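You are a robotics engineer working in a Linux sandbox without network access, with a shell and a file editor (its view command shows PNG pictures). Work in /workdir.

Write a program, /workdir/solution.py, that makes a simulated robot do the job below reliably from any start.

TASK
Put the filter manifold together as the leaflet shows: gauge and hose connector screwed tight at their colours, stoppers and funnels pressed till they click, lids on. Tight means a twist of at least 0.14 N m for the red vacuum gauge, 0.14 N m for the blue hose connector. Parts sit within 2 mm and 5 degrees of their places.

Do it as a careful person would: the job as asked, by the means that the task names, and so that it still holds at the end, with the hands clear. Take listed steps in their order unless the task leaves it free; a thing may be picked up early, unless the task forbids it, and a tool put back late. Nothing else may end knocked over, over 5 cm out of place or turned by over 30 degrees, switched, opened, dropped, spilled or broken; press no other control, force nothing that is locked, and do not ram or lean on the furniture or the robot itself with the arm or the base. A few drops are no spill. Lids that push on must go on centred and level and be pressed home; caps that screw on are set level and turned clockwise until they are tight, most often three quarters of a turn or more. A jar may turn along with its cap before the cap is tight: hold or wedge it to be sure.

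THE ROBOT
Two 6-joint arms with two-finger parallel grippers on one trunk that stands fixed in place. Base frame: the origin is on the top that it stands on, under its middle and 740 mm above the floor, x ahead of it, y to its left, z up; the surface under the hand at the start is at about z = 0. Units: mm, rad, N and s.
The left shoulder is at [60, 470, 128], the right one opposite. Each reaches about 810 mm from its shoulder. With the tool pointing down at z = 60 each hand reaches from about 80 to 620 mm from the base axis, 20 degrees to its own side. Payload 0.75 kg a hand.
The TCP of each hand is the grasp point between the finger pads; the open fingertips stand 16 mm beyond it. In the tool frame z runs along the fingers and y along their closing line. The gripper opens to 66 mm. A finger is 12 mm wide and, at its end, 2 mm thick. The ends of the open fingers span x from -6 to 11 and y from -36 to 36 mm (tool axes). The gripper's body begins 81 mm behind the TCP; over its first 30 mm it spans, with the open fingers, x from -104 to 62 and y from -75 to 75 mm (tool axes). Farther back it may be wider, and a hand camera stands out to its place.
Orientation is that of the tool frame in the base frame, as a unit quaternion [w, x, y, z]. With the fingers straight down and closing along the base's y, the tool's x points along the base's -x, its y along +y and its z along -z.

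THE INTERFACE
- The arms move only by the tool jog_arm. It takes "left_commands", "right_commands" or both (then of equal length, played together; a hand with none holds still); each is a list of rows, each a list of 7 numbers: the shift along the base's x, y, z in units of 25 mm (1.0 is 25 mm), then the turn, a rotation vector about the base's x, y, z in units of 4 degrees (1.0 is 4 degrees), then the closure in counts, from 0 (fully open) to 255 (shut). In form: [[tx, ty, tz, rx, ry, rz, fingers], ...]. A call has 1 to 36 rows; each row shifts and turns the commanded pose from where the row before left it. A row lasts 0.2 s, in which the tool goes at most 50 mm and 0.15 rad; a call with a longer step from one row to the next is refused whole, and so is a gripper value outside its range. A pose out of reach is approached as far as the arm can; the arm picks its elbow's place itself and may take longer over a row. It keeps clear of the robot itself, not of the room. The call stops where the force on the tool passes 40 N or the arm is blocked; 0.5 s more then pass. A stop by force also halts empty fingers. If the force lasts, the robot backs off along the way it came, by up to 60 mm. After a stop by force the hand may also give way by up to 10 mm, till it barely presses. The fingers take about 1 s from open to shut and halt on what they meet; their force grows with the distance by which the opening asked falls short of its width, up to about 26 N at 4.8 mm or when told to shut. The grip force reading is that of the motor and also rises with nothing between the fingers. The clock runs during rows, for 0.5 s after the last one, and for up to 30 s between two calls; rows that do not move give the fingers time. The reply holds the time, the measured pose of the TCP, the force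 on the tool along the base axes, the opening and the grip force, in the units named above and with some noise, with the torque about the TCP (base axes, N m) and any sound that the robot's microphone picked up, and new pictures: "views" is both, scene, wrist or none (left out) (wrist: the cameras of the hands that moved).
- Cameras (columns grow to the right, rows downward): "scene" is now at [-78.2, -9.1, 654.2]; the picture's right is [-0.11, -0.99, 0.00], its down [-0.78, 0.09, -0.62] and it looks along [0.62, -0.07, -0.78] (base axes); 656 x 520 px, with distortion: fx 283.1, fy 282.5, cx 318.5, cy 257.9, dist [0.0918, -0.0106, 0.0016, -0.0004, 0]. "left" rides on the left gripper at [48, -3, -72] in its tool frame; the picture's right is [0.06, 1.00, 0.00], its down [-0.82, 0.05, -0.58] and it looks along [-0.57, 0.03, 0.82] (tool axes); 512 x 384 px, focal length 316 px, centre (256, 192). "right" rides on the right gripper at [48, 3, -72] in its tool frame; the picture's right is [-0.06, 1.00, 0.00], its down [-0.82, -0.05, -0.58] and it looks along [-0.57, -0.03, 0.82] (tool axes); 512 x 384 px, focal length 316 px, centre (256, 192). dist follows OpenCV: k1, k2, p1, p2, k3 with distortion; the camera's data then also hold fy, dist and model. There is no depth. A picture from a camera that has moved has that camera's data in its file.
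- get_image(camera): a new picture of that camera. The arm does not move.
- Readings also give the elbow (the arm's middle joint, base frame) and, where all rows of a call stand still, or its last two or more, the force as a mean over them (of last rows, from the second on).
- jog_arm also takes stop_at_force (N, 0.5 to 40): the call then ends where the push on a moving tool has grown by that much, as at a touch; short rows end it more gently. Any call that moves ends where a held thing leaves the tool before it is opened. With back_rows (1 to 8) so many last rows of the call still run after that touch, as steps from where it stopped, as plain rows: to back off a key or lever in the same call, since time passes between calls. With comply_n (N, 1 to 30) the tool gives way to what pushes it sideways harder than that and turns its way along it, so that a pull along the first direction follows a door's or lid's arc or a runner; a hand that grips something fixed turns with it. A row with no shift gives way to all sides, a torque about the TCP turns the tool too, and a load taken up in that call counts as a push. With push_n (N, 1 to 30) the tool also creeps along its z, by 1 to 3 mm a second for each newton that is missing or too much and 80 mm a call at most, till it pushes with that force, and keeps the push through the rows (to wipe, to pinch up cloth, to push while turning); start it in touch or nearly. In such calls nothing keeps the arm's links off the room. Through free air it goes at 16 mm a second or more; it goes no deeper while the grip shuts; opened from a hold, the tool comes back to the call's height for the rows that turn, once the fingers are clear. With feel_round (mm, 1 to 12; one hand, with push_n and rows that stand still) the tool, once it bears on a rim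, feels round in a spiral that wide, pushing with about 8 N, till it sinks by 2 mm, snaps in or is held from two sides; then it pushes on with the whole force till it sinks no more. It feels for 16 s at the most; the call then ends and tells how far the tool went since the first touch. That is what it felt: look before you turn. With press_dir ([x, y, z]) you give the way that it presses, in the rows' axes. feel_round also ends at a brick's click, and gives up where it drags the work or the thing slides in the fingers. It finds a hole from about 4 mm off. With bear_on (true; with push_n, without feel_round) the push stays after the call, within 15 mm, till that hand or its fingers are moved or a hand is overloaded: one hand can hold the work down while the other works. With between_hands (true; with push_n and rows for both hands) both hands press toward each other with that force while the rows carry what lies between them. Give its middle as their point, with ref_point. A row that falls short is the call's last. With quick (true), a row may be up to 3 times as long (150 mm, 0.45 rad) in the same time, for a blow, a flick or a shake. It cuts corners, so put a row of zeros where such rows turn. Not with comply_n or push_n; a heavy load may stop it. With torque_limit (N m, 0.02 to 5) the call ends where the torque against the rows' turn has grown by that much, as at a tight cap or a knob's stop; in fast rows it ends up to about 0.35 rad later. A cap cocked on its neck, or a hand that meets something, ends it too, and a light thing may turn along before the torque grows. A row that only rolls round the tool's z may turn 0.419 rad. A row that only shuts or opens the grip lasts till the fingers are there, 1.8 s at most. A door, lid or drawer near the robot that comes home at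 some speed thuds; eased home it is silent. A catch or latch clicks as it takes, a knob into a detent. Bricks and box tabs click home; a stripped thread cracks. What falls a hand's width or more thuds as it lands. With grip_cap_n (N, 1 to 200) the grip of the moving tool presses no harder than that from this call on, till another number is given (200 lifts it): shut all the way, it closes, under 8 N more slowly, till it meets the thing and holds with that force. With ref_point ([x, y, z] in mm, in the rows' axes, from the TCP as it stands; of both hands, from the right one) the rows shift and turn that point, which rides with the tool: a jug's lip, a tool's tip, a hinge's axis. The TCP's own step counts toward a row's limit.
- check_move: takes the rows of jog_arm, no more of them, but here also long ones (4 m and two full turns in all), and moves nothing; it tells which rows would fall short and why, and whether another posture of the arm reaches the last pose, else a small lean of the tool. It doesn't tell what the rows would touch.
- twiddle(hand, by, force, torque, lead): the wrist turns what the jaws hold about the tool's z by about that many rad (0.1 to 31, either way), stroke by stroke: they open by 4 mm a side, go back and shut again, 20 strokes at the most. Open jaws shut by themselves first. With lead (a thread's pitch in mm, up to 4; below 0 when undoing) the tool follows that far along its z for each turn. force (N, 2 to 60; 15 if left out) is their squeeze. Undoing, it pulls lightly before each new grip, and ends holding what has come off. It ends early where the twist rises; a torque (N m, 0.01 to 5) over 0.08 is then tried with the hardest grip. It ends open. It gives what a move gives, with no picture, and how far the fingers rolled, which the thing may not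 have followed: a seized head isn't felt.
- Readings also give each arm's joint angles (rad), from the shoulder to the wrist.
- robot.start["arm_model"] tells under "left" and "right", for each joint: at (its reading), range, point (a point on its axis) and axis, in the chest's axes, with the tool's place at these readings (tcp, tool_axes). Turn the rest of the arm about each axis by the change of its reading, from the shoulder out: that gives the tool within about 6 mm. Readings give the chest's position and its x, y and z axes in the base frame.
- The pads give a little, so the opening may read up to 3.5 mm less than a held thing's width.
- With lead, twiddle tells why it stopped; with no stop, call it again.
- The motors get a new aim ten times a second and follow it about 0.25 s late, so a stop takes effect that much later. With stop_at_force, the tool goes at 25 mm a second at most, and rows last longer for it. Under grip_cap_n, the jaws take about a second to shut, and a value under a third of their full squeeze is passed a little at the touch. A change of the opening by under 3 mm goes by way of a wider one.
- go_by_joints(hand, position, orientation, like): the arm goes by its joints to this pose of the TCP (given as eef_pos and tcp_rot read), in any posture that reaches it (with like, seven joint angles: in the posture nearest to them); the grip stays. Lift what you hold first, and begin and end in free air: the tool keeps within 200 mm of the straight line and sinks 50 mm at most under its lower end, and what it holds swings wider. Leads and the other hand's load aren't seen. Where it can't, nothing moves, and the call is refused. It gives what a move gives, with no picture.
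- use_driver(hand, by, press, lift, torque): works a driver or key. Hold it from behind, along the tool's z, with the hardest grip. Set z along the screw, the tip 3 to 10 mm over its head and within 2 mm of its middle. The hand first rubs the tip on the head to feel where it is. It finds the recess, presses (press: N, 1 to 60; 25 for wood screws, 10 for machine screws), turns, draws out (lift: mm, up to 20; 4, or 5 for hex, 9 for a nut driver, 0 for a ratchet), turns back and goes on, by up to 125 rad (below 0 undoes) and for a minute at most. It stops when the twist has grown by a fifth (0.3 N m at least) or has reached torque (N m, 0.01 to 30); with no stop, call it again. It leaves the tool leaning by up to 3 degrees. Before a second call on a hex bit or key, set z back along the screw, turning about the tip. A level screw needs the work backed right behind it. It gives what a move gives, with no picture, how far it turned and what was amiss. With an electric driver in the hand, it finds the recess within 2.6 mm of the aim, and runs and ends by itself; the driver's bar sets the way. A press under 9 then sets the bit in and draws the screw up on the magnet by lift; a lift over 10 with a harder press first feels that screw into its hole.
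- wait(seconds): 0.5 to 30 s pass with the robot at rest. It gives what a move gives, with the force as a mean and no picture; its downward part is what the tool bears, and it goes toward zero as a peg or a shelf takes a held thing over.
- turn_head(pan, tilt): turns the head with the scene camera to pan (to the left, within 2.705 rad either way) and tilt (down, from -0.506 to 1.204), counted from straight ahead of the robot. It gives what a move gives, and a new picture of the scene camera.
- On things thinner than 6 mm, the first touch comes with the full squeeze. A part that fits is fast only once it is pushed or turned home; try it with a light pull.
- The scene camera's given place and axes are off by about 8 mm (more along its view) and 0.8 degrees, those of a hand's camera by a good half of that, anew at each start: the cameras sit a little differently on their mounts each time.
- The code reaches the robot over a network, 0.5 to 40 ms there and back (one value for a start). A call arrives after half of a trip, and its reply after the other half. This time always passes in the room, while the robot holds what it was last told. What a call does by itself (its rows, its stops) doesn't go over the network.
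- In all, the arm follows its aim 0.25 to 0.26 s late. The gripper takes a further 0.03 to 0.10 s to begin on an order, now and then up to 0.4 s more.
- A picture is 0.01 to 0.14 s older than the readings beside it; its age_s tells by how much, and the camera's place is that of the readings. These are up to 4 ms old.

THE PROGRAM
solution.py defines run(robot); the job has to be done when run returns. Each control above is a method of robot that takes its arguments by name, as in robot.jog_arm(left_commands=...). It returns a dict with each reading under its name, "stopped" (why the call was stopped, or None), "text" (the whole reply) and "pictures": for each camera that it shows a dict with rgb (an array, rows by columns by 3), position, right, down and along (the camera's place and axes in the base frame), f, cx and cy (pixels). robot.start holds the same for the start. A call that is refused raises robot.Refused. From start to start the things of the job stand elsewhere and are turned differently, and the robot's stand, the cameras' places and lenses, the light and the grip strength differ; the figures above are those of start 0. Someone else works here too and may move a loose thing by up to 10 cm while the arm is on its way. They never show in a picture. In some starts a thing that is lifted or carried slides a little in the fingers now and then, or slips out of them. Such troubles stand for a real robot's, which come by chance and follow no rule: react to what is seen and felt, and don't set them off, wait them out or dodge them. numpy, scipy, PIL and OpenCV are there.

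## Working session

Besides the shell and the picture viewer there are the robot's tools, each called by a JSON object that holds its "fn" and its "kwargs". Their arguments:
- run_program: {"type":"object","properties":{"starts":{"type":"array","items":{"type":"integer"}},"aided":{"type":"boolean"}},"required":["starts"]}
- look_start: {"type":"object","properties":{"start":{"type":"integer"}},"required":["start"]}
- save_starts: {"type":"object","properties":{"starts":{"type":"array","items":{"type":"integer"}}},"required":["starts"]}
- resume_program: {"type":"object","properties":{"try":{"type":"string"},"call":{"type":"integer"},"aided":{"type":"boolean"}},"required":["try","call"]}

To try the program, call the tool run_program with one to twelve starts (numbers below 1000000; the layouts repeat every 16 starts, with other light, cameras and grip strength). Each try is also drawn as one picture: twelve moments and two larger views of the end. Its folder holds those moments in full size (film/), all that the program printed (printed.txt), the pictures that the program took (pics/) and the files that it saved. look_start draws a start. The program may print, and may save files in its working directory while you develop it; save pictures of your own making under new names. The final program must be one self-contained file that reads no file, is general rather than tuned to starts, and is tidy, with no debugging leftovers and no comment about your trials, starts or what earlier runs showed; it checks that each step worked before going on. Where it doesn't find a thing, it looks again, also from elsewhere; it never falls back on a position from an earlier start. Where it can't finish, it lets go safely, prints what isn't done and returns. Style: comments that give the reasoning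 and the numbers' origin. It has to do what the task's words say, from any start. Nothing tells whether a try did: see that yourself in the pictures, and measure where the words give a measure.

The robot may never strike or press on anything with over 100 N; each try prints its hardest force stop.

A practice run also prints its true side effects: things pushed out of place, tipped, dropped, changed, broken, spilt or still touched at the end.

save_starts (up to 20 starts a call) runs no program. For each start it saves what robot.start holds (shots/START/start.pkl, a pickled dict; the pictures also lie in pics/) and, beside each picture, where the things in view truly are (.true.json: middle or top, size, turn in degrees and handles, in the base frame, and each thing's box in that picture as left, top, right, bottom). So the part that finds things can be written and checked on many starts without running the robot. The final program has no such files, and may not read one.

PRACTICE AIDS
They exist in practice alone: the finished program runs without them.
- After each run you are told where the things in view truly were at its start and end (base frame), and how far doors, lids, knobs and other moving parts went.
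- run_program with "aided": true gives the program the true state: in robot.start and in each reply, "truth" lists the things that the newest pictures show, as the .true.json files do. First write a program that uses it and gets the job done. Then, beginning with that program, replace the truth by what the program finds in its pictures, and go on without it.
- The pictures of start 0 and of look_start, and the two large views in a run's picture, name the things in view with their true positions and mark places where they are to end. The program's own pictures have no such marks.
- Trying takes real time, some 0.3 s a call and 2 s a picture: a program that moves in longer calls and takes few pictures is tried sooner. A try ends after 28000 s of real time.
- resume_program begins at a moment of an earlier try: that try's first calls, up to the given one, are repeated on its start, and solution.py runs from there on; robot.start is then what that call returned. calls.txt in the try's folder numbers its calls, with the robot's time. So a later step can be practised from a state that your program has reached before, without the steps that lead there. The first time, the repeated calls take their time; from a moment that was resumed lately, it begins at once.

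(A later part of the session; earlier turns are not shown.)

```bash
cd /workdir && cat dev/src/60_bench*
```

```text
# ---------------------------------------------------------------- the bench

class Trouble(Exception):
    """A step did not work, and is worth another try."""


class Failure(Exception):
    """The job can't be finished."""


GLANCES = ((0, 0.85), (0.4, 0.8), (-0.4, 0.8), (0, 1.1))          # the head's pan and tilt; the first shows all
TALLEST = 90                                      # of the loose things: a funnel that leans on a tray's edge


class Bench:
    """What is known of the table, and the means to get about over it and look."""

    def __init__(self, robot):
        self.robot = robot
        self.sounds = []                          # what the microphone has picked up
        self.arms = [Arm(robot, side, self.sounds) for side in ("left", "right")]
        self.calibration = Calibration(self.arms)
        self.loose, self.fitted, self.load = [], {}, None
        self.busy = None                          # the arm that has the load or is out of its parking place
        self.other_hand = []                      # the solids of a hand that offers a part to the busy one
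        self.goal, self.shunned = None, []        # the latest (arm, posture) gone to, and those that led to trouble
        self.searches, self.duds = 0, []          # duds: the tints and places of clues that led to nothing sure
        self.board = None
        self.bare = np.zeros(TABLE.shape[:2])     # how far the bare table extends round each place
        self.furniture = cylinders(pose(), [(3000, -100, 0), (60, 0, 40), (30, 0, 700)])     # table, head's pole
        for arm in self.arms:                     # the robot keeps its hands some 25 mm off its own shoulders
            self.furniture += cylinders(pose(arm.shoulder * (1, 1, 0)), [(105, 0, 25), (65 + 23, 0, 160)])

    # ---- getting about

    def solids(self, *but):
        rows, M = self.furniture + self.other_hand, self.calibration.manifold
        if M is not None:
            for x, radius, top in [(x, 18, 75) for x in CUP_X] + [(-PORT_X, 11, 62), (PORT_X, 11, 62)]:
                rows += cylinders(M @ pose((x, 0, 0)), [(radius, 30, top)])
            along = M @ pose(R=rot(0, np.pi / 2, 0))
            rows += cylinders(shifted(along, 30 * UP), [(12.5, -150, 150)])
            rows += cylinders(shifted(along, -10 * UP), [(63, -161, -152), (63, 152, 161)])
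        for part, T in [(p, p.pose) for p in self.loose] + [(p, M @ p.pose) for p in self.fitted.values()]:
            if part not in but:
                rows += cylinders(T, KINDS[part.kind].bulk)
        return np.array(rows)

    def clearance(self, arm, q, opening, solids, load=None):
        """The least distance from the hand, the forearm and the load (a part in the tool frame) to the solids."""
        rows = balls(arm, q, opening)
        # Holders and hoses aren't modelled. They are up to 31 mm high, and only the fingers may go among them.
        body = rows[2 * len(FINGER_BALLS):]
        cells = ((body[:, :2] - TABLE[0, 0, :2]) / CELL).astype(int).clip(0, np.array(self.bare.shape) - 1)
        overhead = body[:, 2] - body[:, 3] - np.where(self.bare[tuple(cells.T)] > body[:, 3] + 15, 5, 31)
        if load is not None:
            rim = apply(arm.true(q)[0] @ load.pose, SHAPES[load.kind].points[::3])
            rows = np.r_[rows, np.c_[rim, np.zeros(len(rim))]]
        return min((distances(rows[:, :3], solids) - rows[:, 3]).min(), overhead.min())

    def effort(self, arm, qs):
        """The cost of working in these postures. After a trouble, some other way is preferred."""
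        return max(map(strain, qs)) + 3 * sum(a is arm and abs(qs - q).max(1).min() < 0.2 for a, q in self.shunned)

    def raised(self, arm, q, height):
        """The posture q lifted to a height, and drawn in toward the shoulder as far as reach demands."""
        T = arm.true(q)[0]
        inward = unit((arm.shoulder - T[:3, 3]) * (1, 1, 0))
        for pull in (0, 20, 45, 80, 120, -30, -70):
            up = arm.solve(shifted(T, max(height - T[2, 3], 0) * UP + pull * inward))
            if up is not None and abs(up - q).max() < 1.2:
                return up
        return q

    def travel(self, arm, q, **options):
        """Goes to a posture by the lowest way that keeps clear of everything known."""
        if q is None:
            raise Trouble("a place is out of reach")
        if self.busy not in (None, arm):
            self.park(self.busy)
        self.busy, self.goal = arm, (arm, q)
        solids = self.solids()

        def room(posture):
            return self.clearance(arm, posture, arm.width, solids, self.load)
        # Under way the arm sags and cuts corners, hence 22 mm; at either end it may be as near as it has to.
        ends = [(arm.true(end)[0][:3, 3], room(end) - 1) for end in (arm.q, q)]
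        # A long way leads over anything that may have been put there meanwhile.
        hanging = max(TIP_Z, self.load.pose[2, 3] if self.load else 0)
        lowest = (TALLEST + 20 + hanging) * (norm((ends[0][0] - ends[1][0])[:2]) > 110)
        best = (-np.inf, None)
        heights = [lowest] + [h for h in (90, 130, 170, 210, 260, 310) if h > lowest]
        for folded, height in itertools.product((False, True), heights):
            corners = [arm.q, self.raised(arm, arm.q, height), self.raised(arm, q, height), q]
            if folded:                            # stretched out, the arm may swing too near the head's pole
                corners[2:2] = [np.r_[c[0], self.parking(arm)[1:5], c[5]] for c in corners[1:3]]
            way = [p for a, b in zip(corners, corners[1:]) if abs(b - a).max() > 1e-6
                   for p in np.linspace(a, b, int(max(abs(b - a) / (.06, .06, .09, .12, .12, .13))) + 2)[1:]] or [q]
            spare = min(room(p) - min(22, *[r + 0.3 * norm(arm.true(p)[0][:3, 3] - end) for end, r in ends])
                        for p in way)
            best = max(best, (spare, way), key=lambda b: b[0])
            if spare >= 0:
                break
        note("  travel", arm.side, "folded" * folded + " height %.0f spare %.0f" % (height, best[0]))
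        arm.move(best[1], **options)

    def parking(self, arm):
        """Folded away to its own side, out of the head camera's view and the other arm's way."""
        turn = arm.sign * rad(35)
        return arm.solve(pose(arm.shoulder + rot(0, 0, turn) @ (290, 0, 100), hand_axes(turn, 0)))

    def park(self, arm):
        self.busy = arm
        self.travel(arm, self.parking(arm))
        if self.load is None:
            self.busy = None

    def nearest_arm(self, point):
        return min(self.arms, key=lambda arm: norm(arm.shoulder - point) - 80 * (arm is self.busy))

    def look_from(self, arm, point, distance, turn=0, tilt=0):
        """Moves the camera to see a point between the fingers, as near to this turn and tilt (degrees) as it can."""
        sight = apply(arm.mount, distance * unit(np.array([0, -0.15, 1])))
        options, solids = [], self.solids()
        for a, b in itertools.product(range(-120, 121, 20), range(-30, 51, 10)):
            R = hand_axes(bearing(point - arm.shoulder) + rad(a), rad(b))
            q = arm.solve(pose(point - R @ sight, R))
            if q is not None:
                options.append((self.effort(arm, [q]) + ((a - turn) / 28) ** 2 + ((b - tilt) / 12) ** 2, q))

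        def penalty(q):
            line = np.linspace(point, apply(arm.true(q)[0], arm.mount[:3, 3]), 11)[3:]
            room = self.clearance(arm, q, arm.width, np.r_[solids, cylinders(pose(), [(3000, 0, TALLEST)])], self.load)
            return crowding(room, 30, 15) + 6 * ramp(distances(line, solids).min(), 18, 0)
        q = best_of(options, penalty)[1]
        if q is None:
            return None
        if self.load is None:
            arm.spread(OPEN)
        self.travel(arm, q, rest=2, views="wrist")
        return arm.view()

    def head_view(self, pan, tilt):
        if self.busy:
            self.park(self.busy)
        picture = self.robot.turn_head(pan=pan, tilt=tilt)["pictures"]["scene"]
        view = View(picture, camera_pose(picture) @ self.calibration.head)
        if (pan, tilt) == GLANCES[0]:
            wood = disc_mean(from_above(view, tints(view)["wood"], 0), 6) > 0.5
            self.bare = cv2.distanceTransform(np.pad(wood, 1).astype(np.uint8), cv2.DIST_L2, 5)[1:-1, 1:-1] * CELL
        return view

    # ---- measuring

    def assembly(self, but=None):
        return MANIFOLD + [s for part in self.fitted.values() if part is not but for s in part.model()]

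    def screened(self, arm, but=None, manifold=True):
        """The hand camera's view, told what may stand in the way of the thing looked for."""
        view = arm.view()
        view.screens = [s for p in self.loose if p is not but for s in p.model()]
        if manifold:
            view.screens += moved(self.assembly(but), self.calibration.manifold)
        if self.load is not None:
            view.hidden |= view.shadow(self.load.model(arm.tool() @ self.load.pose), 4)
        return view

    def see_manifold(self, arm, but=None):
        """The manifold's pose as it seems from here, which is what counts for this hand; None if it doesn't show."""
        view = self.screened(arm, manifold=False)
        if but is not None:
            view.screens += moved(but.model(), self.calibration.manifold)
        note("VIEW", view, arm.side, "manifold", self.calibration.manifold, self.assembly(but) and list(self.fitted))
        fit = self.calibration.see_manifold(view, self.assembly(but), arm)
        note("  manifold", fit and "q %.2f n %d" % fit[2:], fit and gap(fit.pose, self.calibration.manifold) * DEG,
             self.calibration.manifold[:2, 3])
        # The fit was made from the camera's pose as it was known before this picture.
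        return None if fit is None else arm.tool() @ arm.mount @ inv(view.pose) @ fit.pose

    def see_part(self, arm, part, shift, turn):
        """Refines a loose part's pose, which may be off by so much."""
        view = self.screened(arm, part)
        fit = view.fit(part.model(pose()), part.pose, part.cov + part.doubt(shift, turn))
        note("  part", part.kind, "q %.2f n %d" % fit[2:], "colour %.2f" % colouring(view, part.kind, fit.pose),
             gap(fit.pose, part.pose) * DEG, "at", fit.pose[:3, 3])
        if credit(view, part.kind, fit) < 0.4:
            return False
        part.pose, part.cov = fit.pose, fit.cov
        return True

    def see_load(self, arm):
        """Measures how the part sits in the fingers. It can slide and swing along them, but hardly across."""
        view, tool, load = arm.view(), arm.tool(), self.load
        turned = np.kron(np.eye(2), tool[:3, :3])
        fits = [view.fit(load.model(pose()), tool @ load.pose,
                         turned @ load.doubt(k * np.array([1.5, .6, 1.5]), k * np.array([.03, .06, .03])) @ turned.T)
                for k in (1, 3)]
        fit = fits[fits[1].quality > fits[0].quality + 0.05]       # a big slide has to be plain to see
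        note("  load", ["%.2f" % f.quality for f in fits], "mid", Part(load.kind, inv(tool) @ fit.pose).middle(),
             "slid", Part(load.kind, inv(tool) @ fit.pose).middle() - load.middle(), "axis",
             (inv(tool) @ fit.pose)[:3, 2] * 57.3, "w", arm.width)
        if fit.quality < 0.37:
            return False
        load.pose = inv(tool) @ fit.pose
        return True

    # ---- getting to know the room

    def find(self, finder, name):
        for glance in GLANCES:
            view = self.head_view(*glance)
            fit = finder(view)
            note("find", name, fit and (fit.quality, fit.pose[:3, 3]))
            if fit and fit.quality > 0.52:
                return view, fit.pose
        raise Trouble("the %s is not to be seen" % name)

    def calibrate(self, arm):
        """Pictures of the manifold from different sides show the joints' zero errors and the camera's mount.

        Returns the evidence that the ports' colours are the way round that the model has them.
        """
        fingers_seen = manifold_seen = evidence = 0
        for along, distance, turn, tilt in ((0, 300, 0, 0), (-70, 250, 70, 10), (70, 250, -70, 10), (0, 230, 0, 35),
                                            (-90, 220, -30, -15), (90, 220, 30, -15), (0, 260, 40, 25)):
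            if self.look_from(arm, apply(self.calibration.manifold, (along, 0, 40)), distance, turn, tilt):
                if fingers_seen < 2:
                    fingers_seen += bool(self.calibration.see_fingers(arm))
                M = self.see_manifold(arm)
                if M is not None:
                    manifold_seen += 1
                    view = arm.view()
                    for side in (-1, 1):
                        port = view.shadow([(PORT, M @ pose((side * PORT_X, 0, 0)))]) & ~view.hidden
                        evidence += side * (tints(view)["blue"] - tints(view)["red"])[port].sum()
        note("calibrated", arm.side, fingers_seen, manifold_seen, evidence, arm.offsets * 1e3)
        if manifold_seen < 4:
            raise Trouble("the manifold does not show in the %s hand's camera" % arm.side)
        return evidence

    def survey(self):
        """Finds the manifold and the furniture, and calibrates the cameras and the arms."""
        view, M = self.find(find_manifold, "manifold")
        self.calibration.put_manifold(M, 25, 0.05)
        self.calibration.see_manifold(view, MANIFOLD)
        self.board = board = flattened(self.find(find_board, "leaflet")[1])
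        # Thick rollers stand for the board, with 10 mm to spare. The wall is at least 190 mm behind its foot.
        for along in range(0, 301, 50):
            self.furniture += cylinders(board @ BOARD[0][1] @ pose((90, 0, along), rot(np.pi / 2, 0, 0)),
                                        [(100, -222, 222)])
        self.furniture += cylinders(board @ pose(R=rot(0, np.pi / 2, 0)), [(3000, 190, 1000)])
        evidence = sum(self.calibrate(arm) for arm in self.arms)
        if abs(evidence) < 100:                   # a port's band covers some 200 pixels in each picture
            raise Trouble("the ports' colours do not show")
        if evidence < 0:
            self.calibration.manifold = self.calibration.manifold @ pose(R=rot(0, 0, np.pi))

    def find_manifold_again(self):
        """For when it has been moved. It can't have turned far, so its ends are still known."""
        def finder(view):
            poses = [self.calibration.manifold @ pose(R=rot(0, 0, turn)) for turn in rad(np.arange(-48, 49, 4))]
            fits = [view.fit(self.assembly(), T, doubt((6, 6, 2), (0.005, 0.005, 0.04)))
                    for T in view.likeliest(self.assembly(), poses, 130, 4)]
            return max(fits, key=lambda fit: fit.quality, default=None)
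        self.calibration.put_manifold(self.find(finder, "manifold")[1], 5, 0.02)
        middle = apply(self.calibration.manifold, 60 * UP)
        for turn in (-40, 40):
            arm = self.busy if self.load else self.nearest_arm(middle)
            if self.look_from(arm, middle, 300, turn, 10):
                self.see_manifold(arm)

    # ---- finding the loose parts

    def lacking(self):
        """The kinds of which some part is not accounted for."""
        known = [part.kind for part in (*self.loose, *self.fitted.values(), self.load) if part]
        return [kind for kind in KINDS if known.count(kind) < len(SEATS[kind])]

    def explained(self, view):
        known = moved(self.assembly(), self.calibration.manifold) + [s for p in self.loose for s in p.model()]
        ahead = [(solid, T) for solid, T in known if (T[:3, 3] - view.pose[:3, 3]) @ view.pose[:3, 2] > 60]
        return view.hidden | view.shadow(ahead, 2)

    def clues(self, view, handicap=0.0):
        """Patches of the parts' colours that nothing known accounts for, as (rank, tint, place, view)."""
        free, leaflet, clues = ~self.explained(view), view.shadow(moved(BOARD, self.board), 6), []
        for tint, patch in PATCHES.items():
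            for score, place in spots(view, tints(view)[tint] * free, *patch):
                if tint == "white":               # so are the gauge's dial and the leaflet, hence these come last
                    score -= 9 + 0.5 * view.at(leaflet, view.project(place[None]))[0]
                else:                             # so are the hoses' sleeves, which lie far out
                    score -= norm(place - self.calibration.manifold[:3, 3]) / 700
                if distances(place[None], np.array(self.furniture))[0] > 3:
                    clues.append((score - handicap, tint, place, view))
        return clues

    def overviews(self):
        """The head sees the whole table; the hands see behind what stands on it."""
        yield self.head_view(*GLANCES[0])
        for arm, (reach, turn) in itertools.product(self.arms, ((520, 75), (520, 35), (250, 60), (250, 0), (520, -5))):
            point = arm.shoulder * (1, 1, 0) + rot(0, 0, -arm.sign * rad(turn)) @ (reach, 0, 20)
            view = self.look_from(arm, point, 340)
            if view:
                yield view
        for glance in GLANCES[1:]:
            yield self.head_view(*glance)

    def examine(self, kinds, tint, place):
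        """Looks at a clue from two sides, other ones in each search, and notes the part that is there."""
        arm, views = self.nearest_arm(place), []
        for turn in ((-35, 35), (0, 70), (-70, 0))[self.searches % 3]:
            if self.look_from(arm, place, 215, turn, 5):
                views.append(self.screened(arm))
                note("VIEW", views[-1], arm.side, "examine", kinds, place, views[-1].screens)
        if views:
            pair = views[0], views[-1]
            score, part = max((identify(pair, kind, place) for kind in kinds), key=lambda s: s[0])
            if part and norm((part.middle() - place)[:2]) > 22:      # the right pose may have been out of range
                score, part = max((score, part), identify(pair, part.kind, part.middle()), key=lambda s: s[0])
            note("examine", kinds, place, "score %.2f" % score,
                 part and (part.kind, part.pose[:3, 3].round(), round(np.degrees(angle(part.pose[:3, 2], UP)))))
            # Parts score from 0.55 up, other things up to 0.45.
            if score > 0.48 and all(norm(part.middle() - other.middle()) > 15 for other in self.loose):
                self.loose.append(part)
            if score < 0.6:
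                self.duds.append((tint, place))
        return views

    def search(self, wanted):
        """Looks for all parts that are not accounted for, from more and more places till a wanted one is known."""
        for second_round in (False, True):
            for overview in self.overviews():
                clues, examined = self.clues(overview), [] if second_round else self.duds.copy()
                while clues:
                    clues.sort(key=lambda clue: clue[0] + 0.35 * (self.nearest_arm(clue[2]) is self.busy))
                    _, tint, place, view = clues.pop()
                    kinds = [kind for kind in self.lacking()       # a lid that lies on its knob shows only steel
                             if KINDS[kind].marks[0][0] == tint or (kind, tint) == ("lid", "white")]
                    if (kinds and all(t != tint or norm(p - place) > 25 for t, p in examined)
                            and not view.at(self.explained(view), view.project(place[None]))[0]):
                        examined.append((tint, place))
                        for closer in self.examine(kinds, tint, place):
                            clues += [clue for clue in self.clues(closer, 0.7) if norm(clue[2] - place) < 70]
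                self.searches += 1
                if any(part.kind == wanted for part in self.loose):
                    return
        raise Failure("no %s is to be found" % wanted)
```

```bash
cd /workdir && sed -n 1,300p dev/src/70_job.py
```

```text
# ---------------------------------------------------------------- the job

TURNS = rad(np.arange(0, 360, 15))
# Tilts of the fingers against a part's axis: to stand it up, to lay it down, and to take it by its bottom.
TILTS, ACROSS, UNDER = (rad(np.r_[t, -t[t % 180 > 0]]) for t in np.split(np.arange(0, 181, 10), [8, 13]))
TIGHT, FIRM = 0.14, 0.25                          # N m: as asked, and as aimed for; at 0.5 the manifold would slide
LATCH_PUSH = 24                                   # N as read, at which pressing for a click ends; a latch takes 2 to 7

Move = namedtuple("Move", "arm part tilt")


class Job(Bench):
    def __init__(self, robot):
        super().__init__(robot)
        self.latched = dict.fromkeys(CUP_X + (-PORT_X, PORT_X), 0)
        self.tight = set()
        self.todo = [(kind, x) for kind in KINDS for x in SEATS[kind]]
        self.strayed = False                       # whether a part may have gone somewhere unseen

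    # ---- choosing

    def best_posture(self, arm, options, opening, solids, enough, least):
        """Of (item, the tool's poses for it), the least cost and its item."""
        costs = []
        for item, poses in options:
            qs = list(itertools.takewhile(lambda q: q is not None, map(arm.solve, poses)))
            if len(qs) == len(poses) and np.ptp(qs, axis=0).max() < 0.6:
                costs.append((self.effort(arm, qs), (item, qs)))
        cost, best = best_of(costs, lambda option: crowding(
            min(self.clearance(arm, q, min(opening, OPEN), solids) for q in option[1]), enough, least))
        return cost, best and best[0]

    def pick_options(self, arm, part, tilt):
        """The least cost of gripping a loose part with this tilt, and the tool's pose for it in the part's frame."""
        lowest = apply(part.pose, SHAPES[part.kind].points)[:, 2].min()
        tray = cylinders(pose(part.middle() * (1, 1, 0)), [(80, -9, min(lowest, 6))])
        poses = [levelled(part.pose) @ hold(part.kind, turn, tilt) for turn in TURNS]
        options = [(inv(part.pose) @ T, (T, backed(T, 45), shifted(T, 30 * UP))) for T in poses]
        least = -3 if lowest > 45 else 1.5        # on the manifold the fingertips may have to rest on a rim
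        return self.best_posture(arm, options, grip_of(part.kind, tilt).width + 14, np.r_[self.solids(part), tray],
                                 8, least)

    def place_options(self, arm, load, seat, *but):
        """The least cost of bringing a load down onto a seat, and the seat turned about its axis to suit."""
        seats = [seat @ pose(R=rot(0, 0, turn)) for turn in TURNS]
        options = [(S, (T, shifted(T, (KINDS[load.kind].entry + 40) * UP), backed(T, 40)))
                   for S, T in zip(seats, seats @ inv(load.pose))]
        return self.best_posture(arm, options, grip_of(load.kind, load.tilt()).width + 12, self.solids(*but), 6, -3)

    def placings(self, kind, seat, tilts, *but):
        """(cost, arm, tilt) of the ways to set a part down. A slanted hand reaches farther but is less sure."""
        return [(self.place_options(arm, Part(kind, inv(hold(kind, 0, tilt))), seat, *but)[0]
                 + ((abs(tilt) - angle(seat[:3, 2], UP)) / 0.35) ** 2, arm, tilt)
                for arm in self.arms for tilt in tilts]

    def best_move(self, parts, placings):
        """The cheapest way to take up one of these parts for one of these placings."""
        return best_of([(cost, Move(arm, part, tilt)) for cost, arm, tilt in placings for part in parts],
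                       lambda move: self.pick_options(*move)[0])

    def free_places(self):
        """A few places on the bare table, as near to both arms as may be."""
        self.head_view(*GLANCES[0])
        bare = TABLE[::5, ::5][self.bare[::5, ::5] > 45]
        bare = bare[distances(bare + 25 * UP, self.solids()[1:]) > 70]
        places = []
        for place in sorted(bare, key=lambda p: max(norm(p - arm.shoulder) for arm in self.arms)):
            if len(places) < 6 and all(norm(place - other) > 85 for other in places):
                places.append(place)
        return places

    def plan(self, parts, seat):
        """The next move, and where on the table it ends if the part had better be gripped anew on its way."""
        kind = parts[0].kind
        # The hand's camera leans 35 degrees more than the fingers. Once it looks upward, the seat is out of its sight.
        placings = [(cost + 4 * (tilt > rad(55)), arm, tilt)
                    for cost, arm, tilt in self.placings(kind, seat, TILTS, *parts)]
        best = (*self.best_move(parts, placings), None)
        note("plan direct %.1f" % best[0], best[1] and (best[1].arm.side, best[1].part.pose[:3, 3].round(), round(np.degrees(best[1].tilt))))
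        overturned = [part for part in parts if angle(part.pose[:3, 2], UP) > OVERTURNED]
        if best[0] > 7 and overturned != parts:
            places = self.free_places()
            # Upright; or else lying the right way round for an arm to stand it up. Each has its toll.
            rests = [(lying(kind, place, 0, 0), TILTS, 3) for place in places]
            rests += [(lying(kind, place, rad(lean), turn), ACROSS, 6) for place in places for turn in TURNS[::3]
                      for lean in KINDS[kind].leans[:1] if best[0] > 12]
            onward = [(toll + self.best_move([Part(kind, rest)], placings)[0], rest, tilts)
                      for rest, tilts, toll in rests]
            for later, rest, tilts in sorted(onward, key=lambda way: way[0]):
                if later < best[0] - 0.5:
                    cost, move = self.best_move(parts, self.placings(kind, rest, tilts, *parts))
                    note("plan by", rest[:3, 3], "%.1f + %.1f" % (cost, later), move and (move.arm.side, round(np.degrees(move.tilt))))
                    best = min(best, (cost + later, move, rest), key=lambda b: b[0])
        if best[1] is None and KINDS[kind].bottom:
            grips = [((np.pi - abs(tilt)) ** 2, arm, tilt) for arm in self.arms for tilt in UNDER]
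            best = (*self.best_move(parts, grips), None)
        if best[1] is None:
            self.loose.remove(parts[0])           # it may have been seen wrongly
            raise Trouble("no way to grip a %s" % kind)
        return best[1:]

    # ---- handling

    def close_in(self, arm, T):
        """Takes the open hand the last 18 mm along its fingers. It never backs up, which would unsettle the joints."""
        for distance in (9, 4, 0.5):
            if (inv(arm.tool()) @ T)[2, 3] > distance + 0.7:
                arm.creep(backed(T, distance))
        note("  closed in", gap(T, arm.tool()) * DEG, arm.force)

    def holds(self, arm, width):
        return -6 < arm.width - width < 3         # the pads give by up to 3.5 mm

    def pick(self, arm, part, tilt):
        grip, width = self.pick_options(arm, part, tilt)[1], grip_of(part.kind, tilt).width
        note("pick", part.kind, arm.side, "tilt %.0f" % np.degrees(tilt))
        if grip is None:
            raise Trouble("no way to grip the %s" % part.kind)
        arm.spread(width + 14)
        self.travel(arm, arm.solve(backed(part.pose @ grip, 45)), rest=2, views="wrist")
        seen = self.see_part(arm, part, 2, 0.03)
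        if seen:
            arm.glide(backed(part.pose @ grip, 18), speed=20, rest=2, views="wrist")
            seen = self.see_part(arm, part, 1, 0.015)
        self.loose.remove(part)                   # from here on it is either in the hand or must be found again
        if not seen:
            raise Trouble("the %s is not where it was" % part.kind)
        self.close_in(arm, part.pose @ grip)
        arm.grip(0)
        note("  gripped", arm.width)
        if not self.holds(arm, width):
            raise Trouble("the fingers missed the %s" % part.kind)
        self.load = Part(part.kind, inv(grip))

    def lift(self, arm):
        arm.glide(shifted(arm.tool(), 30 * UP), speed=12, rest=2, views="wrist")
        self.see_load(arm)

    def offer(self, giver, q):
        """Notes a hand that holds its load out for the other one as an obstacle, and returns the load as a part."""
        self.other_hand = [np.r_[ball[:3], UP, ball[3], ball[3]] for ball in balls(giver, q, giver.width)]
        part = Part(self.load.kind, giver.true(q)[0] @ self.load.pose)
        part.cov = part.doubt(3, 0.02)            # as far as the two arms' calibrations may differ
        return part

    def turn_over(self, giver, seat):
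        """Passes a load that is held by its bottom to the other hand, high over the table and top first."""
        taker, load, solids = self.arms[giver is self.arms[0]], self.load, self.solids()
        _, _, tilt = min(self.placings(load.kind, seat, TILTS[abs(TILTS) < 0.6]),
                         key=lambda way: (way[1] is not taker, way[0]))
        options = []
        places = itertools.product((230, 330), (-100, 0, 100))       # between the arms, above a finished stack
        for (x, y), turn, lean, spin in itertools.product(places, (60, 90, 120), (60, 90), TURNS[::2]):
            R = rot(0, 0, taker.sign * rad(turn)) @ rot(0, rad(lean), 0) @ rot(0, 0, spin)
            qs = [giver.solve(backed(pose((x, y, 310), R) @ inv(load.pose), back)) for back in (0, 60)]
            if all(q is not None for q in qs):
                options.append((self.effort(giver, qs), qs[0]))
        q = best_of(options, lambda q: self.pick_options(taker, self.offer(giver, q), tilt)[0]
                    + crowding(self.clearance(giver, q, giver.width, solids, load), 30, 20))[1]
        self.other_hand = []
        self.travel(giver, q, rest=2, views="wrist")
        self.see_load(giver)
        part = self.offer(giver, giver.q)
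        self.loose, self.load, self.busy = self.loose + [part], None, None
        try:
            self.pick(taker, part, tilt)
        except (Trouble, Jolt):
            self.withdraw(taker, park=True)
            self.loose, self.load, self.busy = [p for p in self.loose if p is not part], load, giver
            raise
        finally:
            self.other_hand = []
        load = self.load
        self.withdraw(giver, park=True)
        self.load, self.busy = load, taker

    def lower(self, arm, seat, entry, push, floor, clicked=lambda: False):
        """Lowers the load in short steps onto a seat, with which it must be lined up from `entry` mm above.

        It ends at the height `floor`, at a click, or when the force reading has grown to `push`. Returns the height.
        """
        T, point, guided = seat @ inv(self.load.pose), self.load.pose[:3, 3], False
        idle = 4.5                                # what friction alone reads on the way down; more in some postures
        for _ in range(45):
            miss = arm.miss(T, point)[0]
            height = -miss[2]
            if height > entry + 3:
                idle = max(idle, min(arm.force[2], 9))
            force = arm.force[2] - idle + 4.5
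            note("    lower", -miss * DEG, arm.force, self.sounds)
            # A step errs by about 1 mm, which is more than some seats allow. So it waits for a good one.
            astray = norm(miss[:2]) > 1.1 and entry - 1.5 < height < entry + 6
            limit = push if height < entry - 3 else min(push + 2, 13)     # a part on its seat's rim is not forced
            if clicked() or (height < floor and not astray) or force > limit:
                break
            if force > 6.5:
                if height < entry - 3 and not guided:
                    # The seat knows best by now; steering against it would lever the stopper out of its latch.
                    T, guided = shifted(arm.tool(), -height * UP), True
                arm.lean(T, 0.5 if astray else 3.5, point)
            else:
                step = np.clip((height - entry) / 4, 0.2, 1) if astray else np.clip((height - entry - 3) / 2, 2.5, 7)
                arm.creep(shifted(T, max(height - step, floor - 1) * UP), point)
        # Easing off a little keeps the hand from springing down when it opens; pulling would undo a latch.
        if force > 10:
            arm.lean(arm.tool(), 0.7 * (7 - force), point)
            note("    ease", -arm.miss(T, point)[0] * DEG, arm.force, self.sounds)
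        return height

    def withdraw(self, arm, park=False):
        """Lets go, and backs off along the fingers."""
        self.load = None
        arm.grip(arm.width + 14)
        arm.glide(backed(arm.tool(), 60 if park else 40), speed=12)
        if park:
            self.park(arm)

    def put_down(self, arm, rest):
        """Sets the load down on the table."""
        kind, rest = self.load.kind, self.place_options(arm, self.load, rest)[1]
        if rest is None:
            raise Trouble("no way to put the %s down" % kind)
        self.travel(arm, arm.solve(shifted(rest @ inv(self.load.pose), 35 * UP)), rest=2, views="wrist")
        self.see_load(arm)
        arm.glide(shifted(rest @ inv(self.load.pose), 16 * UP), speed=10, rest=2)
        self.lower(arm, rest, 2, 7, -3)
        part = Part(kind, arm.tool() @ self.load.pose)
        part.cov = part.doubt(2, 0.03)
        self.loose.append(part)
        self.withdraw(arm)

    def set_aside(self):
        """Puts the load on the table: standing if the grip allows it, or else lying."""
        arm, load, places = self.busy, self.load, self.free_places()
        rests = [(0, lying(load.kind, place, np.pi * (load.tilt() > OVERTURNED), 0)) for place in places]
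        rests += [(8, lying(load.kind, place, rad(lean), turn))
                  for place in places for turn in TURNS[::3] for lean in KINDS[load.kind].leans[:1]]
        rest = best_of(rests, lambda rest: self.place_options(arm, load, rest)[0])[1]
        if rest is None:
            raise Trouble("no room to put the %s down" % load.kind)
        self.put_down(arm, rest)

    def seat(self, kind, x):
        return pose((x, 0, KINDS[kind].seat))

    def is_over(self, T, kind, x, within, above):
        """Whether a pose in the base frame is this near to a seat's axis, and no higher above the seat than this."""
        off = (inv(self.calibration.manifold @ self.seat(kind, x)) @ T)[:3, 3]
        return norm(off[:2]) < within and -10 < off[2] < above

    def clicks(self, x):
        """How many latches hold in the stack at x. Each snaps as it takes, and pops if it lets go."""
        self.latched[x] += self.sounds.count("snap") - self.sounds.count("pop")
        self.sounds.clear()
        return self.latched[x]

    def line_up(self, arm, x):
        """Brings the load over its seat, measuring both on the way. Returns the seat as it seems from there."""
        kind = self.load.kind
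        seat = self.place_options(arm, self.load, self.calibration.manifold @ self.seat(kind, x))[1]
        if seat is None:
            raise Trouble("no way to bring the %s over its seat" % kind)
        seat = inv(self.calibration.manifold) @ seat

        def above(M, height):
            return shifted(M @ seat @ inv(self.load.pose), (KINDS[kind].entry + height) * UP)
        self.travel(arm, arm.solve(above(self.calibration.manifold, 38)), rest=2, views="wrist")
        seen = self.see_load(arm)
        M = self.see_manifold(arm)
        if M is None:
            # A big load hides the manifold; from beside it, it shows if it is still there.
            over = above(self.calibration.manifold, 60)
            inward = unit((arm.shoulder - over[:3, 3]) * (1, 1, 0))
            for pull, side in itertools.product((10, 60), (-70, 70)):
                q = arm.solve(shifted(over @ pose((0, side, 0)), pull * inward))
                if M is None and q is not None and self.clearance(arm, q, arm.width, self.solids(), self.load) > 12:
                    self.travel(arm, q, rest=2, views="wrist")
                    M = self.see_manifold(arm)
            if M is None:
                self.find_manifold_again()
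                M = self.calibration.manifold
            self.travel(arm, arm.solve(above(M, 38)), rest=2, views="wrist")
            self.see_load(arm)
        arm.glide(above(M, 20), speed=10, rest=2, views="wrist")
        if not (self.see_load(arm) or seen):
            raise Trouble("the %s does not show in the fingers" % kind)
        closer = self.see_manifold(arm)
        return (M if closer is None else closer) @ seat

    def insert(self, arm, x):
        """Presses the load into its seat and lets go."""
        kind, held = self.load.kind, arm.tool() @ self.load.pose
        k = KINDS[kind]
        # A part that is straight in its seat only needs pressing home. A lid has play there, so it is set anew.
        inside = kind != "lid" and self.is_over(held, kind, x, 2.2, k.entry - 1.5) and angle(held[:3, 2], UP) < rad(4)
        if inside:
            seat = pose(np.r_[held[:2, 3], k.seat], held[:3, :3])
        else:
            if self.is_over(held, kind, x, 30, k.entry + 10):
                self.lift(arm)
```

```bash
cd /workdir && sed -n 301,600p dev/src/70_job.py
```

```text
            seat = self.line_up(arm, x)
        wants_click = self.clicks(x) < k.latches
        # A base or a frit slides in by its weight. Held to the end, it would lever the stopper out of its latch.
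        floor = dict(base=-6 if inside else 8, frit=4.3).get(kind, -6)
        try:
            height = self.lower(arm, seat, k.entry, LATCH_PUSH if wants_click else k.push, floor,
                                lambda: wants_click and self.clicks(x) >= k.latches)
        finally:
            self.calibration.unsettle(2.5, 0.012)
        if not -5 < height < max(k.entry - 2, floor + 1.3):
            raise Trouble("the %s misses its seat" % kind)
        self.fitted[kind, x] = Part(kind, self.seat(kind, x))
        self.withdraw(arm)
        note("  released", self.sounds, self.latched[x])

    def inspect(self, kind, x):
        """Looks at a seat from the side, where height shows well. Returns the part there, in the seat's frame."""
        fitted, M = self.fitted.get((kind, x)), None
        for turn in (20, -50, 80):
            point = apply(self.calibration.manifold @ self.seat(kind, x), KINDS[kind].top.height * 0.6 * UP)
            arm = self.nearest_arm(point)
            if not self.look_from(arm, point, 200, turn * arm.sign, 25):
                continue
            M = self.see_manifold(arm, fitted)
            if M is None:
                self.calibration.unsettle(6, 0.03)
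                continue
            view = self.screened(arm, fitted)
            part = Part(kind, M @ self.seat(kind, x))
            note("VIEW", view, arm.side, "inspect", kind, part.pose, view.screens)
            # Guided by its seat, or else askew; the latter has to be plain to see.
            fits = [view.fit(part.model(pose()), shifted(part.pose, rise * UP), part.doubt(shift, lean))
                    for rise, shift, lean in ((1, (.5, .5, 2), .008), (4, 3, .1))]
            fit = fits[fits[1].quality > fits[0].quality + 0.08]
            note("inspect", kind, x, ["%.2f" % f.quality for f in fits], "colour %.2f" % colouring(view, kind, fit.pose),
                 [(inv(part.pose) @ f.pose)[:3, 3].round(1) for f in fits], ["%.1f" % np.degrees(angle(f.pose[:3, 2], UP)) for f in fits])
            if (credit(view, kind, fit) > 0.45 and fit.pose[2, 3] > part.pose[2, 3] - 2.5
                    and (kind != "frit" or shows_side(view, fit.pose))):
                return Part(kind, inv(part.pose) @ fit.pose)
        if M is None:
            self.find_manifold_again()
            raise Trouble("the manifold has moved")
        return None

    # ---- screwing

    def stroke(self, arm, kind, x, tilt):
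        """The tool's poses for one clockwise stroke, 0.06 rad apart so that the torque's rise is caught in time.

        Upright, only the wrist rolls. A port too far off for that needs a tilted hand, which swings round it.
        """
        port = pose(apply(self.calibration.manifold @ self.seat(kind, x), 2.8 * UP))
        half = 0.72 if tilt else 2.4
        return [port @ wrench_hold(kind, bearing(port[:3, 3] - arm.shoulder) + turn, tilt)
                for turn in np.arange(half, -half - 0.01, -0.06)]

    def stroke_cost(self, arm, kind, x, tilt):
        poses = self.stroke(arm, kind, x, tilt)
        qs = [arm.solve(T) for T in poses[::4] + [backed(poses[len(poses) // 2], 40)]]
        if any(q is None for q in qs):
            return np.inf
        solids = self.solids(self.fitted[kind, x])
        room = min(self.clearance(arm, q, KINDS[kind].top.width + 14, solids) for q in qs)
        return self.effort(arm, qs) / 3 + crowding(room, 5, 0) + (tilt > 0) * 2 + (tilt / 0.2) ** 2

    def tighten(self, arm, idle):
        """Rolls on in small steps, and returns how high the twist got over what free turning reads."""
        most = 0
        for _ in range(10):
            arm.send([arm.aim - (0, 0, 0, 0, 0, 0.025 * arm.sign)], rest=2)
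            most = max(most, arm.twist - idle)
            note("    tighten q6 %.3f twist %.2f" % (arm.q[5], arm.twist), arm.width, self.sounds)
            if most > FIRM:
                break
        return most

    def screw(self, kind, x):
        """Turns a part that rests in its port till it is tight. Home is a good three turns down."""
        options = [(self.stroke_cost(arm, kind, x, tilt), (arm, tilt))
                   for arm in self.arms for tilt in rad([0, 7, 11, 15, 20, 25])]
        cost, (arm, tilt) = min(options, key=lambda o: o[0])
        note("screw", kind, arm.side, "tilt %.0f cost %.1f" % (np.degrees(tilt), cost))
        if cost == np.inf:
            raise Trouble("no way to turn the %s" % kind)
        poses, opening = self.stroke(arm, kind, x, tilt), KINDS[kind].top.width + 14
        first = poses[0][:3, 3]

        def aligned():
            """A stroke's poses and joint readings, for where the manifold shows now."""
            self.see_manifold(arm, self.fitted[kind, x])
            poses = self.stroke(arm, kind, x, tilt)
            # A tilted hand drags the port by some 4 mm a stroke, so it leads it back toward where it was at first.
            back = (first - poses[0][:3, 3]).clip(-4, 4) * (tilt > 0)
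            poses = [shifted(T, back * k / len(poses)) for k, T in enumerate(poses)]
            qs = [arm.solve(T) for T in poses]
            if any(q is None for q in qs):
                raise Trouble("the port has slid out of reach")
            return poses, qs
        middle = len(poses) // 2
        arm.spread(opening)
        self.travel(arm, arm.solve(backed(poses[middle], 40)), rest=2, views="wrist")
        poses, qs = aligned()
        arm.glide(backed(poses[middle], 18), speed=10, rest=2)
        self.close_in(arm, poses[middle])
        idle, twists = [0.06], [0, 0]             # what the wrist's own friction reads, and what each stroke reached
        for count in range(int(32 / (0.06 * len(poses))) + 1):       # five turns at the most
            arm.move(qs[(len(qs) if count else middle) - 1::-2], rest=2, views="wrist")
            poses, qs = aligned()
            arm.creep(poses[0], (0, 0, 10))
            note("  stroke", count, gap(poses[0], arm.tool()) * DEG, arm.force)
            arm.grip(0)
            self.calibration.unsettle(*((2.5, 0.018) if tilt else (1.5, 0.008)))
            if not self.holds(arm, KINDS[kind].top.width):
                raise Trouble("the fingers missed the %s" % kind)
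            # A hand that last moved up goes on rising as it turns, and would draw the part out before the thread takes.
            arm.glide(shifted(arm.tool(), -1.5 * UP), speed=8, rest=1)
            try:
                arm.move([arm.q + q - qs[0] for q in qs[1:]], rest=1, torque_limit=0.12)
                stopped = arm.twist > 0.15
                idle += [arm.twist] * (not stopped)
            except Jolt:
                stopped = True
            note("    turned to %.2f twist %.2f" % (arm.q[5], arm.twist), gap(poses[-1], arm.tool()) * DEG, arm.force, arm.width, arm.reply["stopped"], self.sounds)
            twists.append(self.tighten(arm, np.median(idle)) if stopped else 0)
            arm.grip(opening)
            # Weak fingers slip a little short of the aim. A hand that merely binds reads as much, but not every time.
            if twists[-1] > FIRM or min(twists[-3:]) > 1.25 * TIGHT:
                self.tight.add(kind)
                break
            if stopped:
                arm.anchor()
        arm.glide(backed(arm.tool(), 25), speed=12)
        arm.move([self.raised(arm, arm.q, 150)], speed=15)
        arm.anchor()

    # ---- the steps

    def fetch(self, kind, x):
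        """Takes up a part for a seat; or only brings it nearer, if it has to be gripped anew."""
        parts = [part for part in self.loose if part.kind == kind]
        askew = [part for part in parts if self.is_over(part.pose, kind, x, 25, 45)]
        move, rest = self.plan(askew or parts, self.calibration.manifold @ self.seat(kind, x))
        self.pick(*move)
        if not askew or rest is not None:
            self.lift(move.arm)
        if rest is not None:
            self.put_down(move.arm, rest)

    def check(self, kind, x, cures):
        """Whether the part on this seat is home. If it is not, the cure is begun."""
        seen, k = self.inspect(kind, x), KINDS[kind]
        if seen is None:
            del self.fitted[kind, x]
            self.strayed = True
            return False
        # Of the 2 mm and 5 degrees allowed, 40 % are left for the camera's errors, unless cures have not helped.
        lenient = next(cures) > 2
        height, share = seen.pose[2, 3], 1 if lenient else 0.6
        play = 3 if kind != "lid" else 2 if lenient else 1.5         # all but lids are centred by being down
        centred = norm(seen.pose[:2, 3]) < play and angle(seen.pose[:3, 2], UP) < rad(5 * share)
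        if kind in ("base", "frit") and self.clicks(x) < 1:
            height -= 1.5                         # the stopper has popped up; pressing the funnel will drive it home
        note("check", self.clicks(x), k.latches)
        if kind in THREADED and centred and height < 6.5:
            if kind in self.tight and height < 2 * share:
                return True
            self.screw(kind, x)
        elif centred and height < 2 * share and (lenient or self.clicks(x) >= k.latches):
            return True
        else:
            del self.fitted[kind, x]
            seen.pose = self.calibration.manifold @ self.seat(kind, x) @ seen.pose
            seen.cov = seen.doubt(0.7, 0.01)
            self.loose.append(seen)
        return False

    def back_off(self, arm):
        """Brings an arm into free air, and takes stock of what it holds."""
        arm.send([], rest=5)
        if self.load is not None and not self.holds(arm, grip_of(self.load.kind, self.load.tilt()).width):
            self.load = None                      # it has slipped out
        if self.load is None and arm.closure == 255:
            arm.grip(arm.width + 12)
        with contextlib.suppress(Jolt):
            arm.glide(shifted(arm.tool(), 30 * UP) if self.load else backed(arm.tool(), 30), speed=10)
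        arm.move([self.raised(arm, arm.q, arm.tool()[2, 3] + 20)], speed=15)
        arm.anchor()

    def recover(self, kind, x):
        """After a trouble, a part that is no longer in the hand may be on its seat; the next look will tell."""
        self.strayed = True
        if self.busy:
            self.shunned.append(self.goal)
            over_seat = self.is_over(self.busy.tool(), kind, x, 35, 170)
            try:
                self.back_off(self.busy)
            finally:
                if over_seat and self.load is None:
                    self.fitted[kind, x] = Part(kind, self.seat(kind, x))
                    self.loose = [part for part in self.loose if not self.is_over(part.pose, kind, x, 25, 45)]

    def advance(self, kind, x, cures):
        """Does the next thing for one seat, whatever the state of affairs. Whether its part is seen to be home."""
        note("TRY")
        seat = self.calibration.manifold @ self.seat(kind, x)
        if (kind, x) in self.fitted:
            return self.check(kind, x, cures)
        if self.load is None:
            if kind in self.lacking() and (self.strayed or all(part.kind != kind for part in self.loose)):
                self.search(kind)
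            self.strayed = False
            self.fetch(kind, x)
        elif self.load.tilt() > OVERTURNED:
            self.turn_over(self.busy, seat)
        elif self.place_options(self.busy, self.load, seat)[0] > 30:
            self.set_aside()                      # it sits oddly in the fingers, or it is the other arm's turn
        else:
            self.insert(self.busy, x)
        return False

    def fit(self, kind, x):
        """Works on one seat till its part is home. If it fails again and again, the part is gripped anew."""
        cures, self.shunned = itertools.count(1), []
        for troubles in range(12):
            try:
                if troubles:
                    self.recover(kind, x)
                    if self.load is not None and troubles % 3 == 0:
                        self.set_aside()
                        self.loose.pop()          # it may have been seen wrongly, so it is looked at afresh
                if any(self.advance(kind, x, cures) for _ in range(24)):
                    self.clicks(x)
                    return
                break
            except (Trouble, Jolt, self.robot.Refused) as trouble:
                note("TROUBLE", kind, x, repr(trouble))
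                print("Trying again: %s" % trouble)
        raise Failure("the %s will not go home" % kind)

    def begin(self):
        for _ in range(3):
            try:
                for arm in self.arms:
                    arm.anchor()
                    self.park(arm)
                return self.survey()
            except (Trouble, Jolt, self.robot.Refused) as trouble:
                note("TROUBLE", "begin", 0, repr(trouble))
                print("Trying again: %s" % trouble)
        raise Failure("the manifold and its surroundings can't be made out")

    def work_off(self):
        while self.todo:
            # The seat farthest from the parts comes first, since a tilted hand needs the room over the nearer ones.
            kind = self.todo[0][0]
            source = np.mean([part.middle() for part in self.loose if part.kind == kind] or [0 * UP], 0)
            x = max((x for other, x in self.todo if other == kind),
                    key=lambda x: norm(apply(self.calibration.manifold, (x, 0, 0)) - source))
            note("STEP", kind, x, "clock", (self.busy or self.arms[0]).reply["clock"])
            self.fit(kind, x)
            self.todo.remove((kind, x))

    def assemble(self):
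        self.begin()
        self.work_off()
        self.todo = [("lid", x) for x in CUP_X]   # a last look: a lid that is still home shows that its stack is
        self.work_off()

    def stand_clear(self):
        """Puts down what may still be held, and takes the hands away."""
        for troubles in range(3):
            with contextlib.suppress(Trouble, Jolt, self.robot.Refused):
                if self.busy and (troubles or self.todo):
                    self.back_off(self.busy)
                if self.load is not None:
                    self.set_aside()
                if self.busy:
                    self.park(self.busy)
                return
        print("The hands could not be taken clear.")


def run(robot):
    job = Job(robot)
    try:
        job.assemble()
    except Failure as failure:
        print("Stopped:", failure)
    finally:
        job.stand_clear()
        print("Not done: " + ", ".join(kind for kind, _ in job.todo) if job.todo else "The manifold is assembled.")
```

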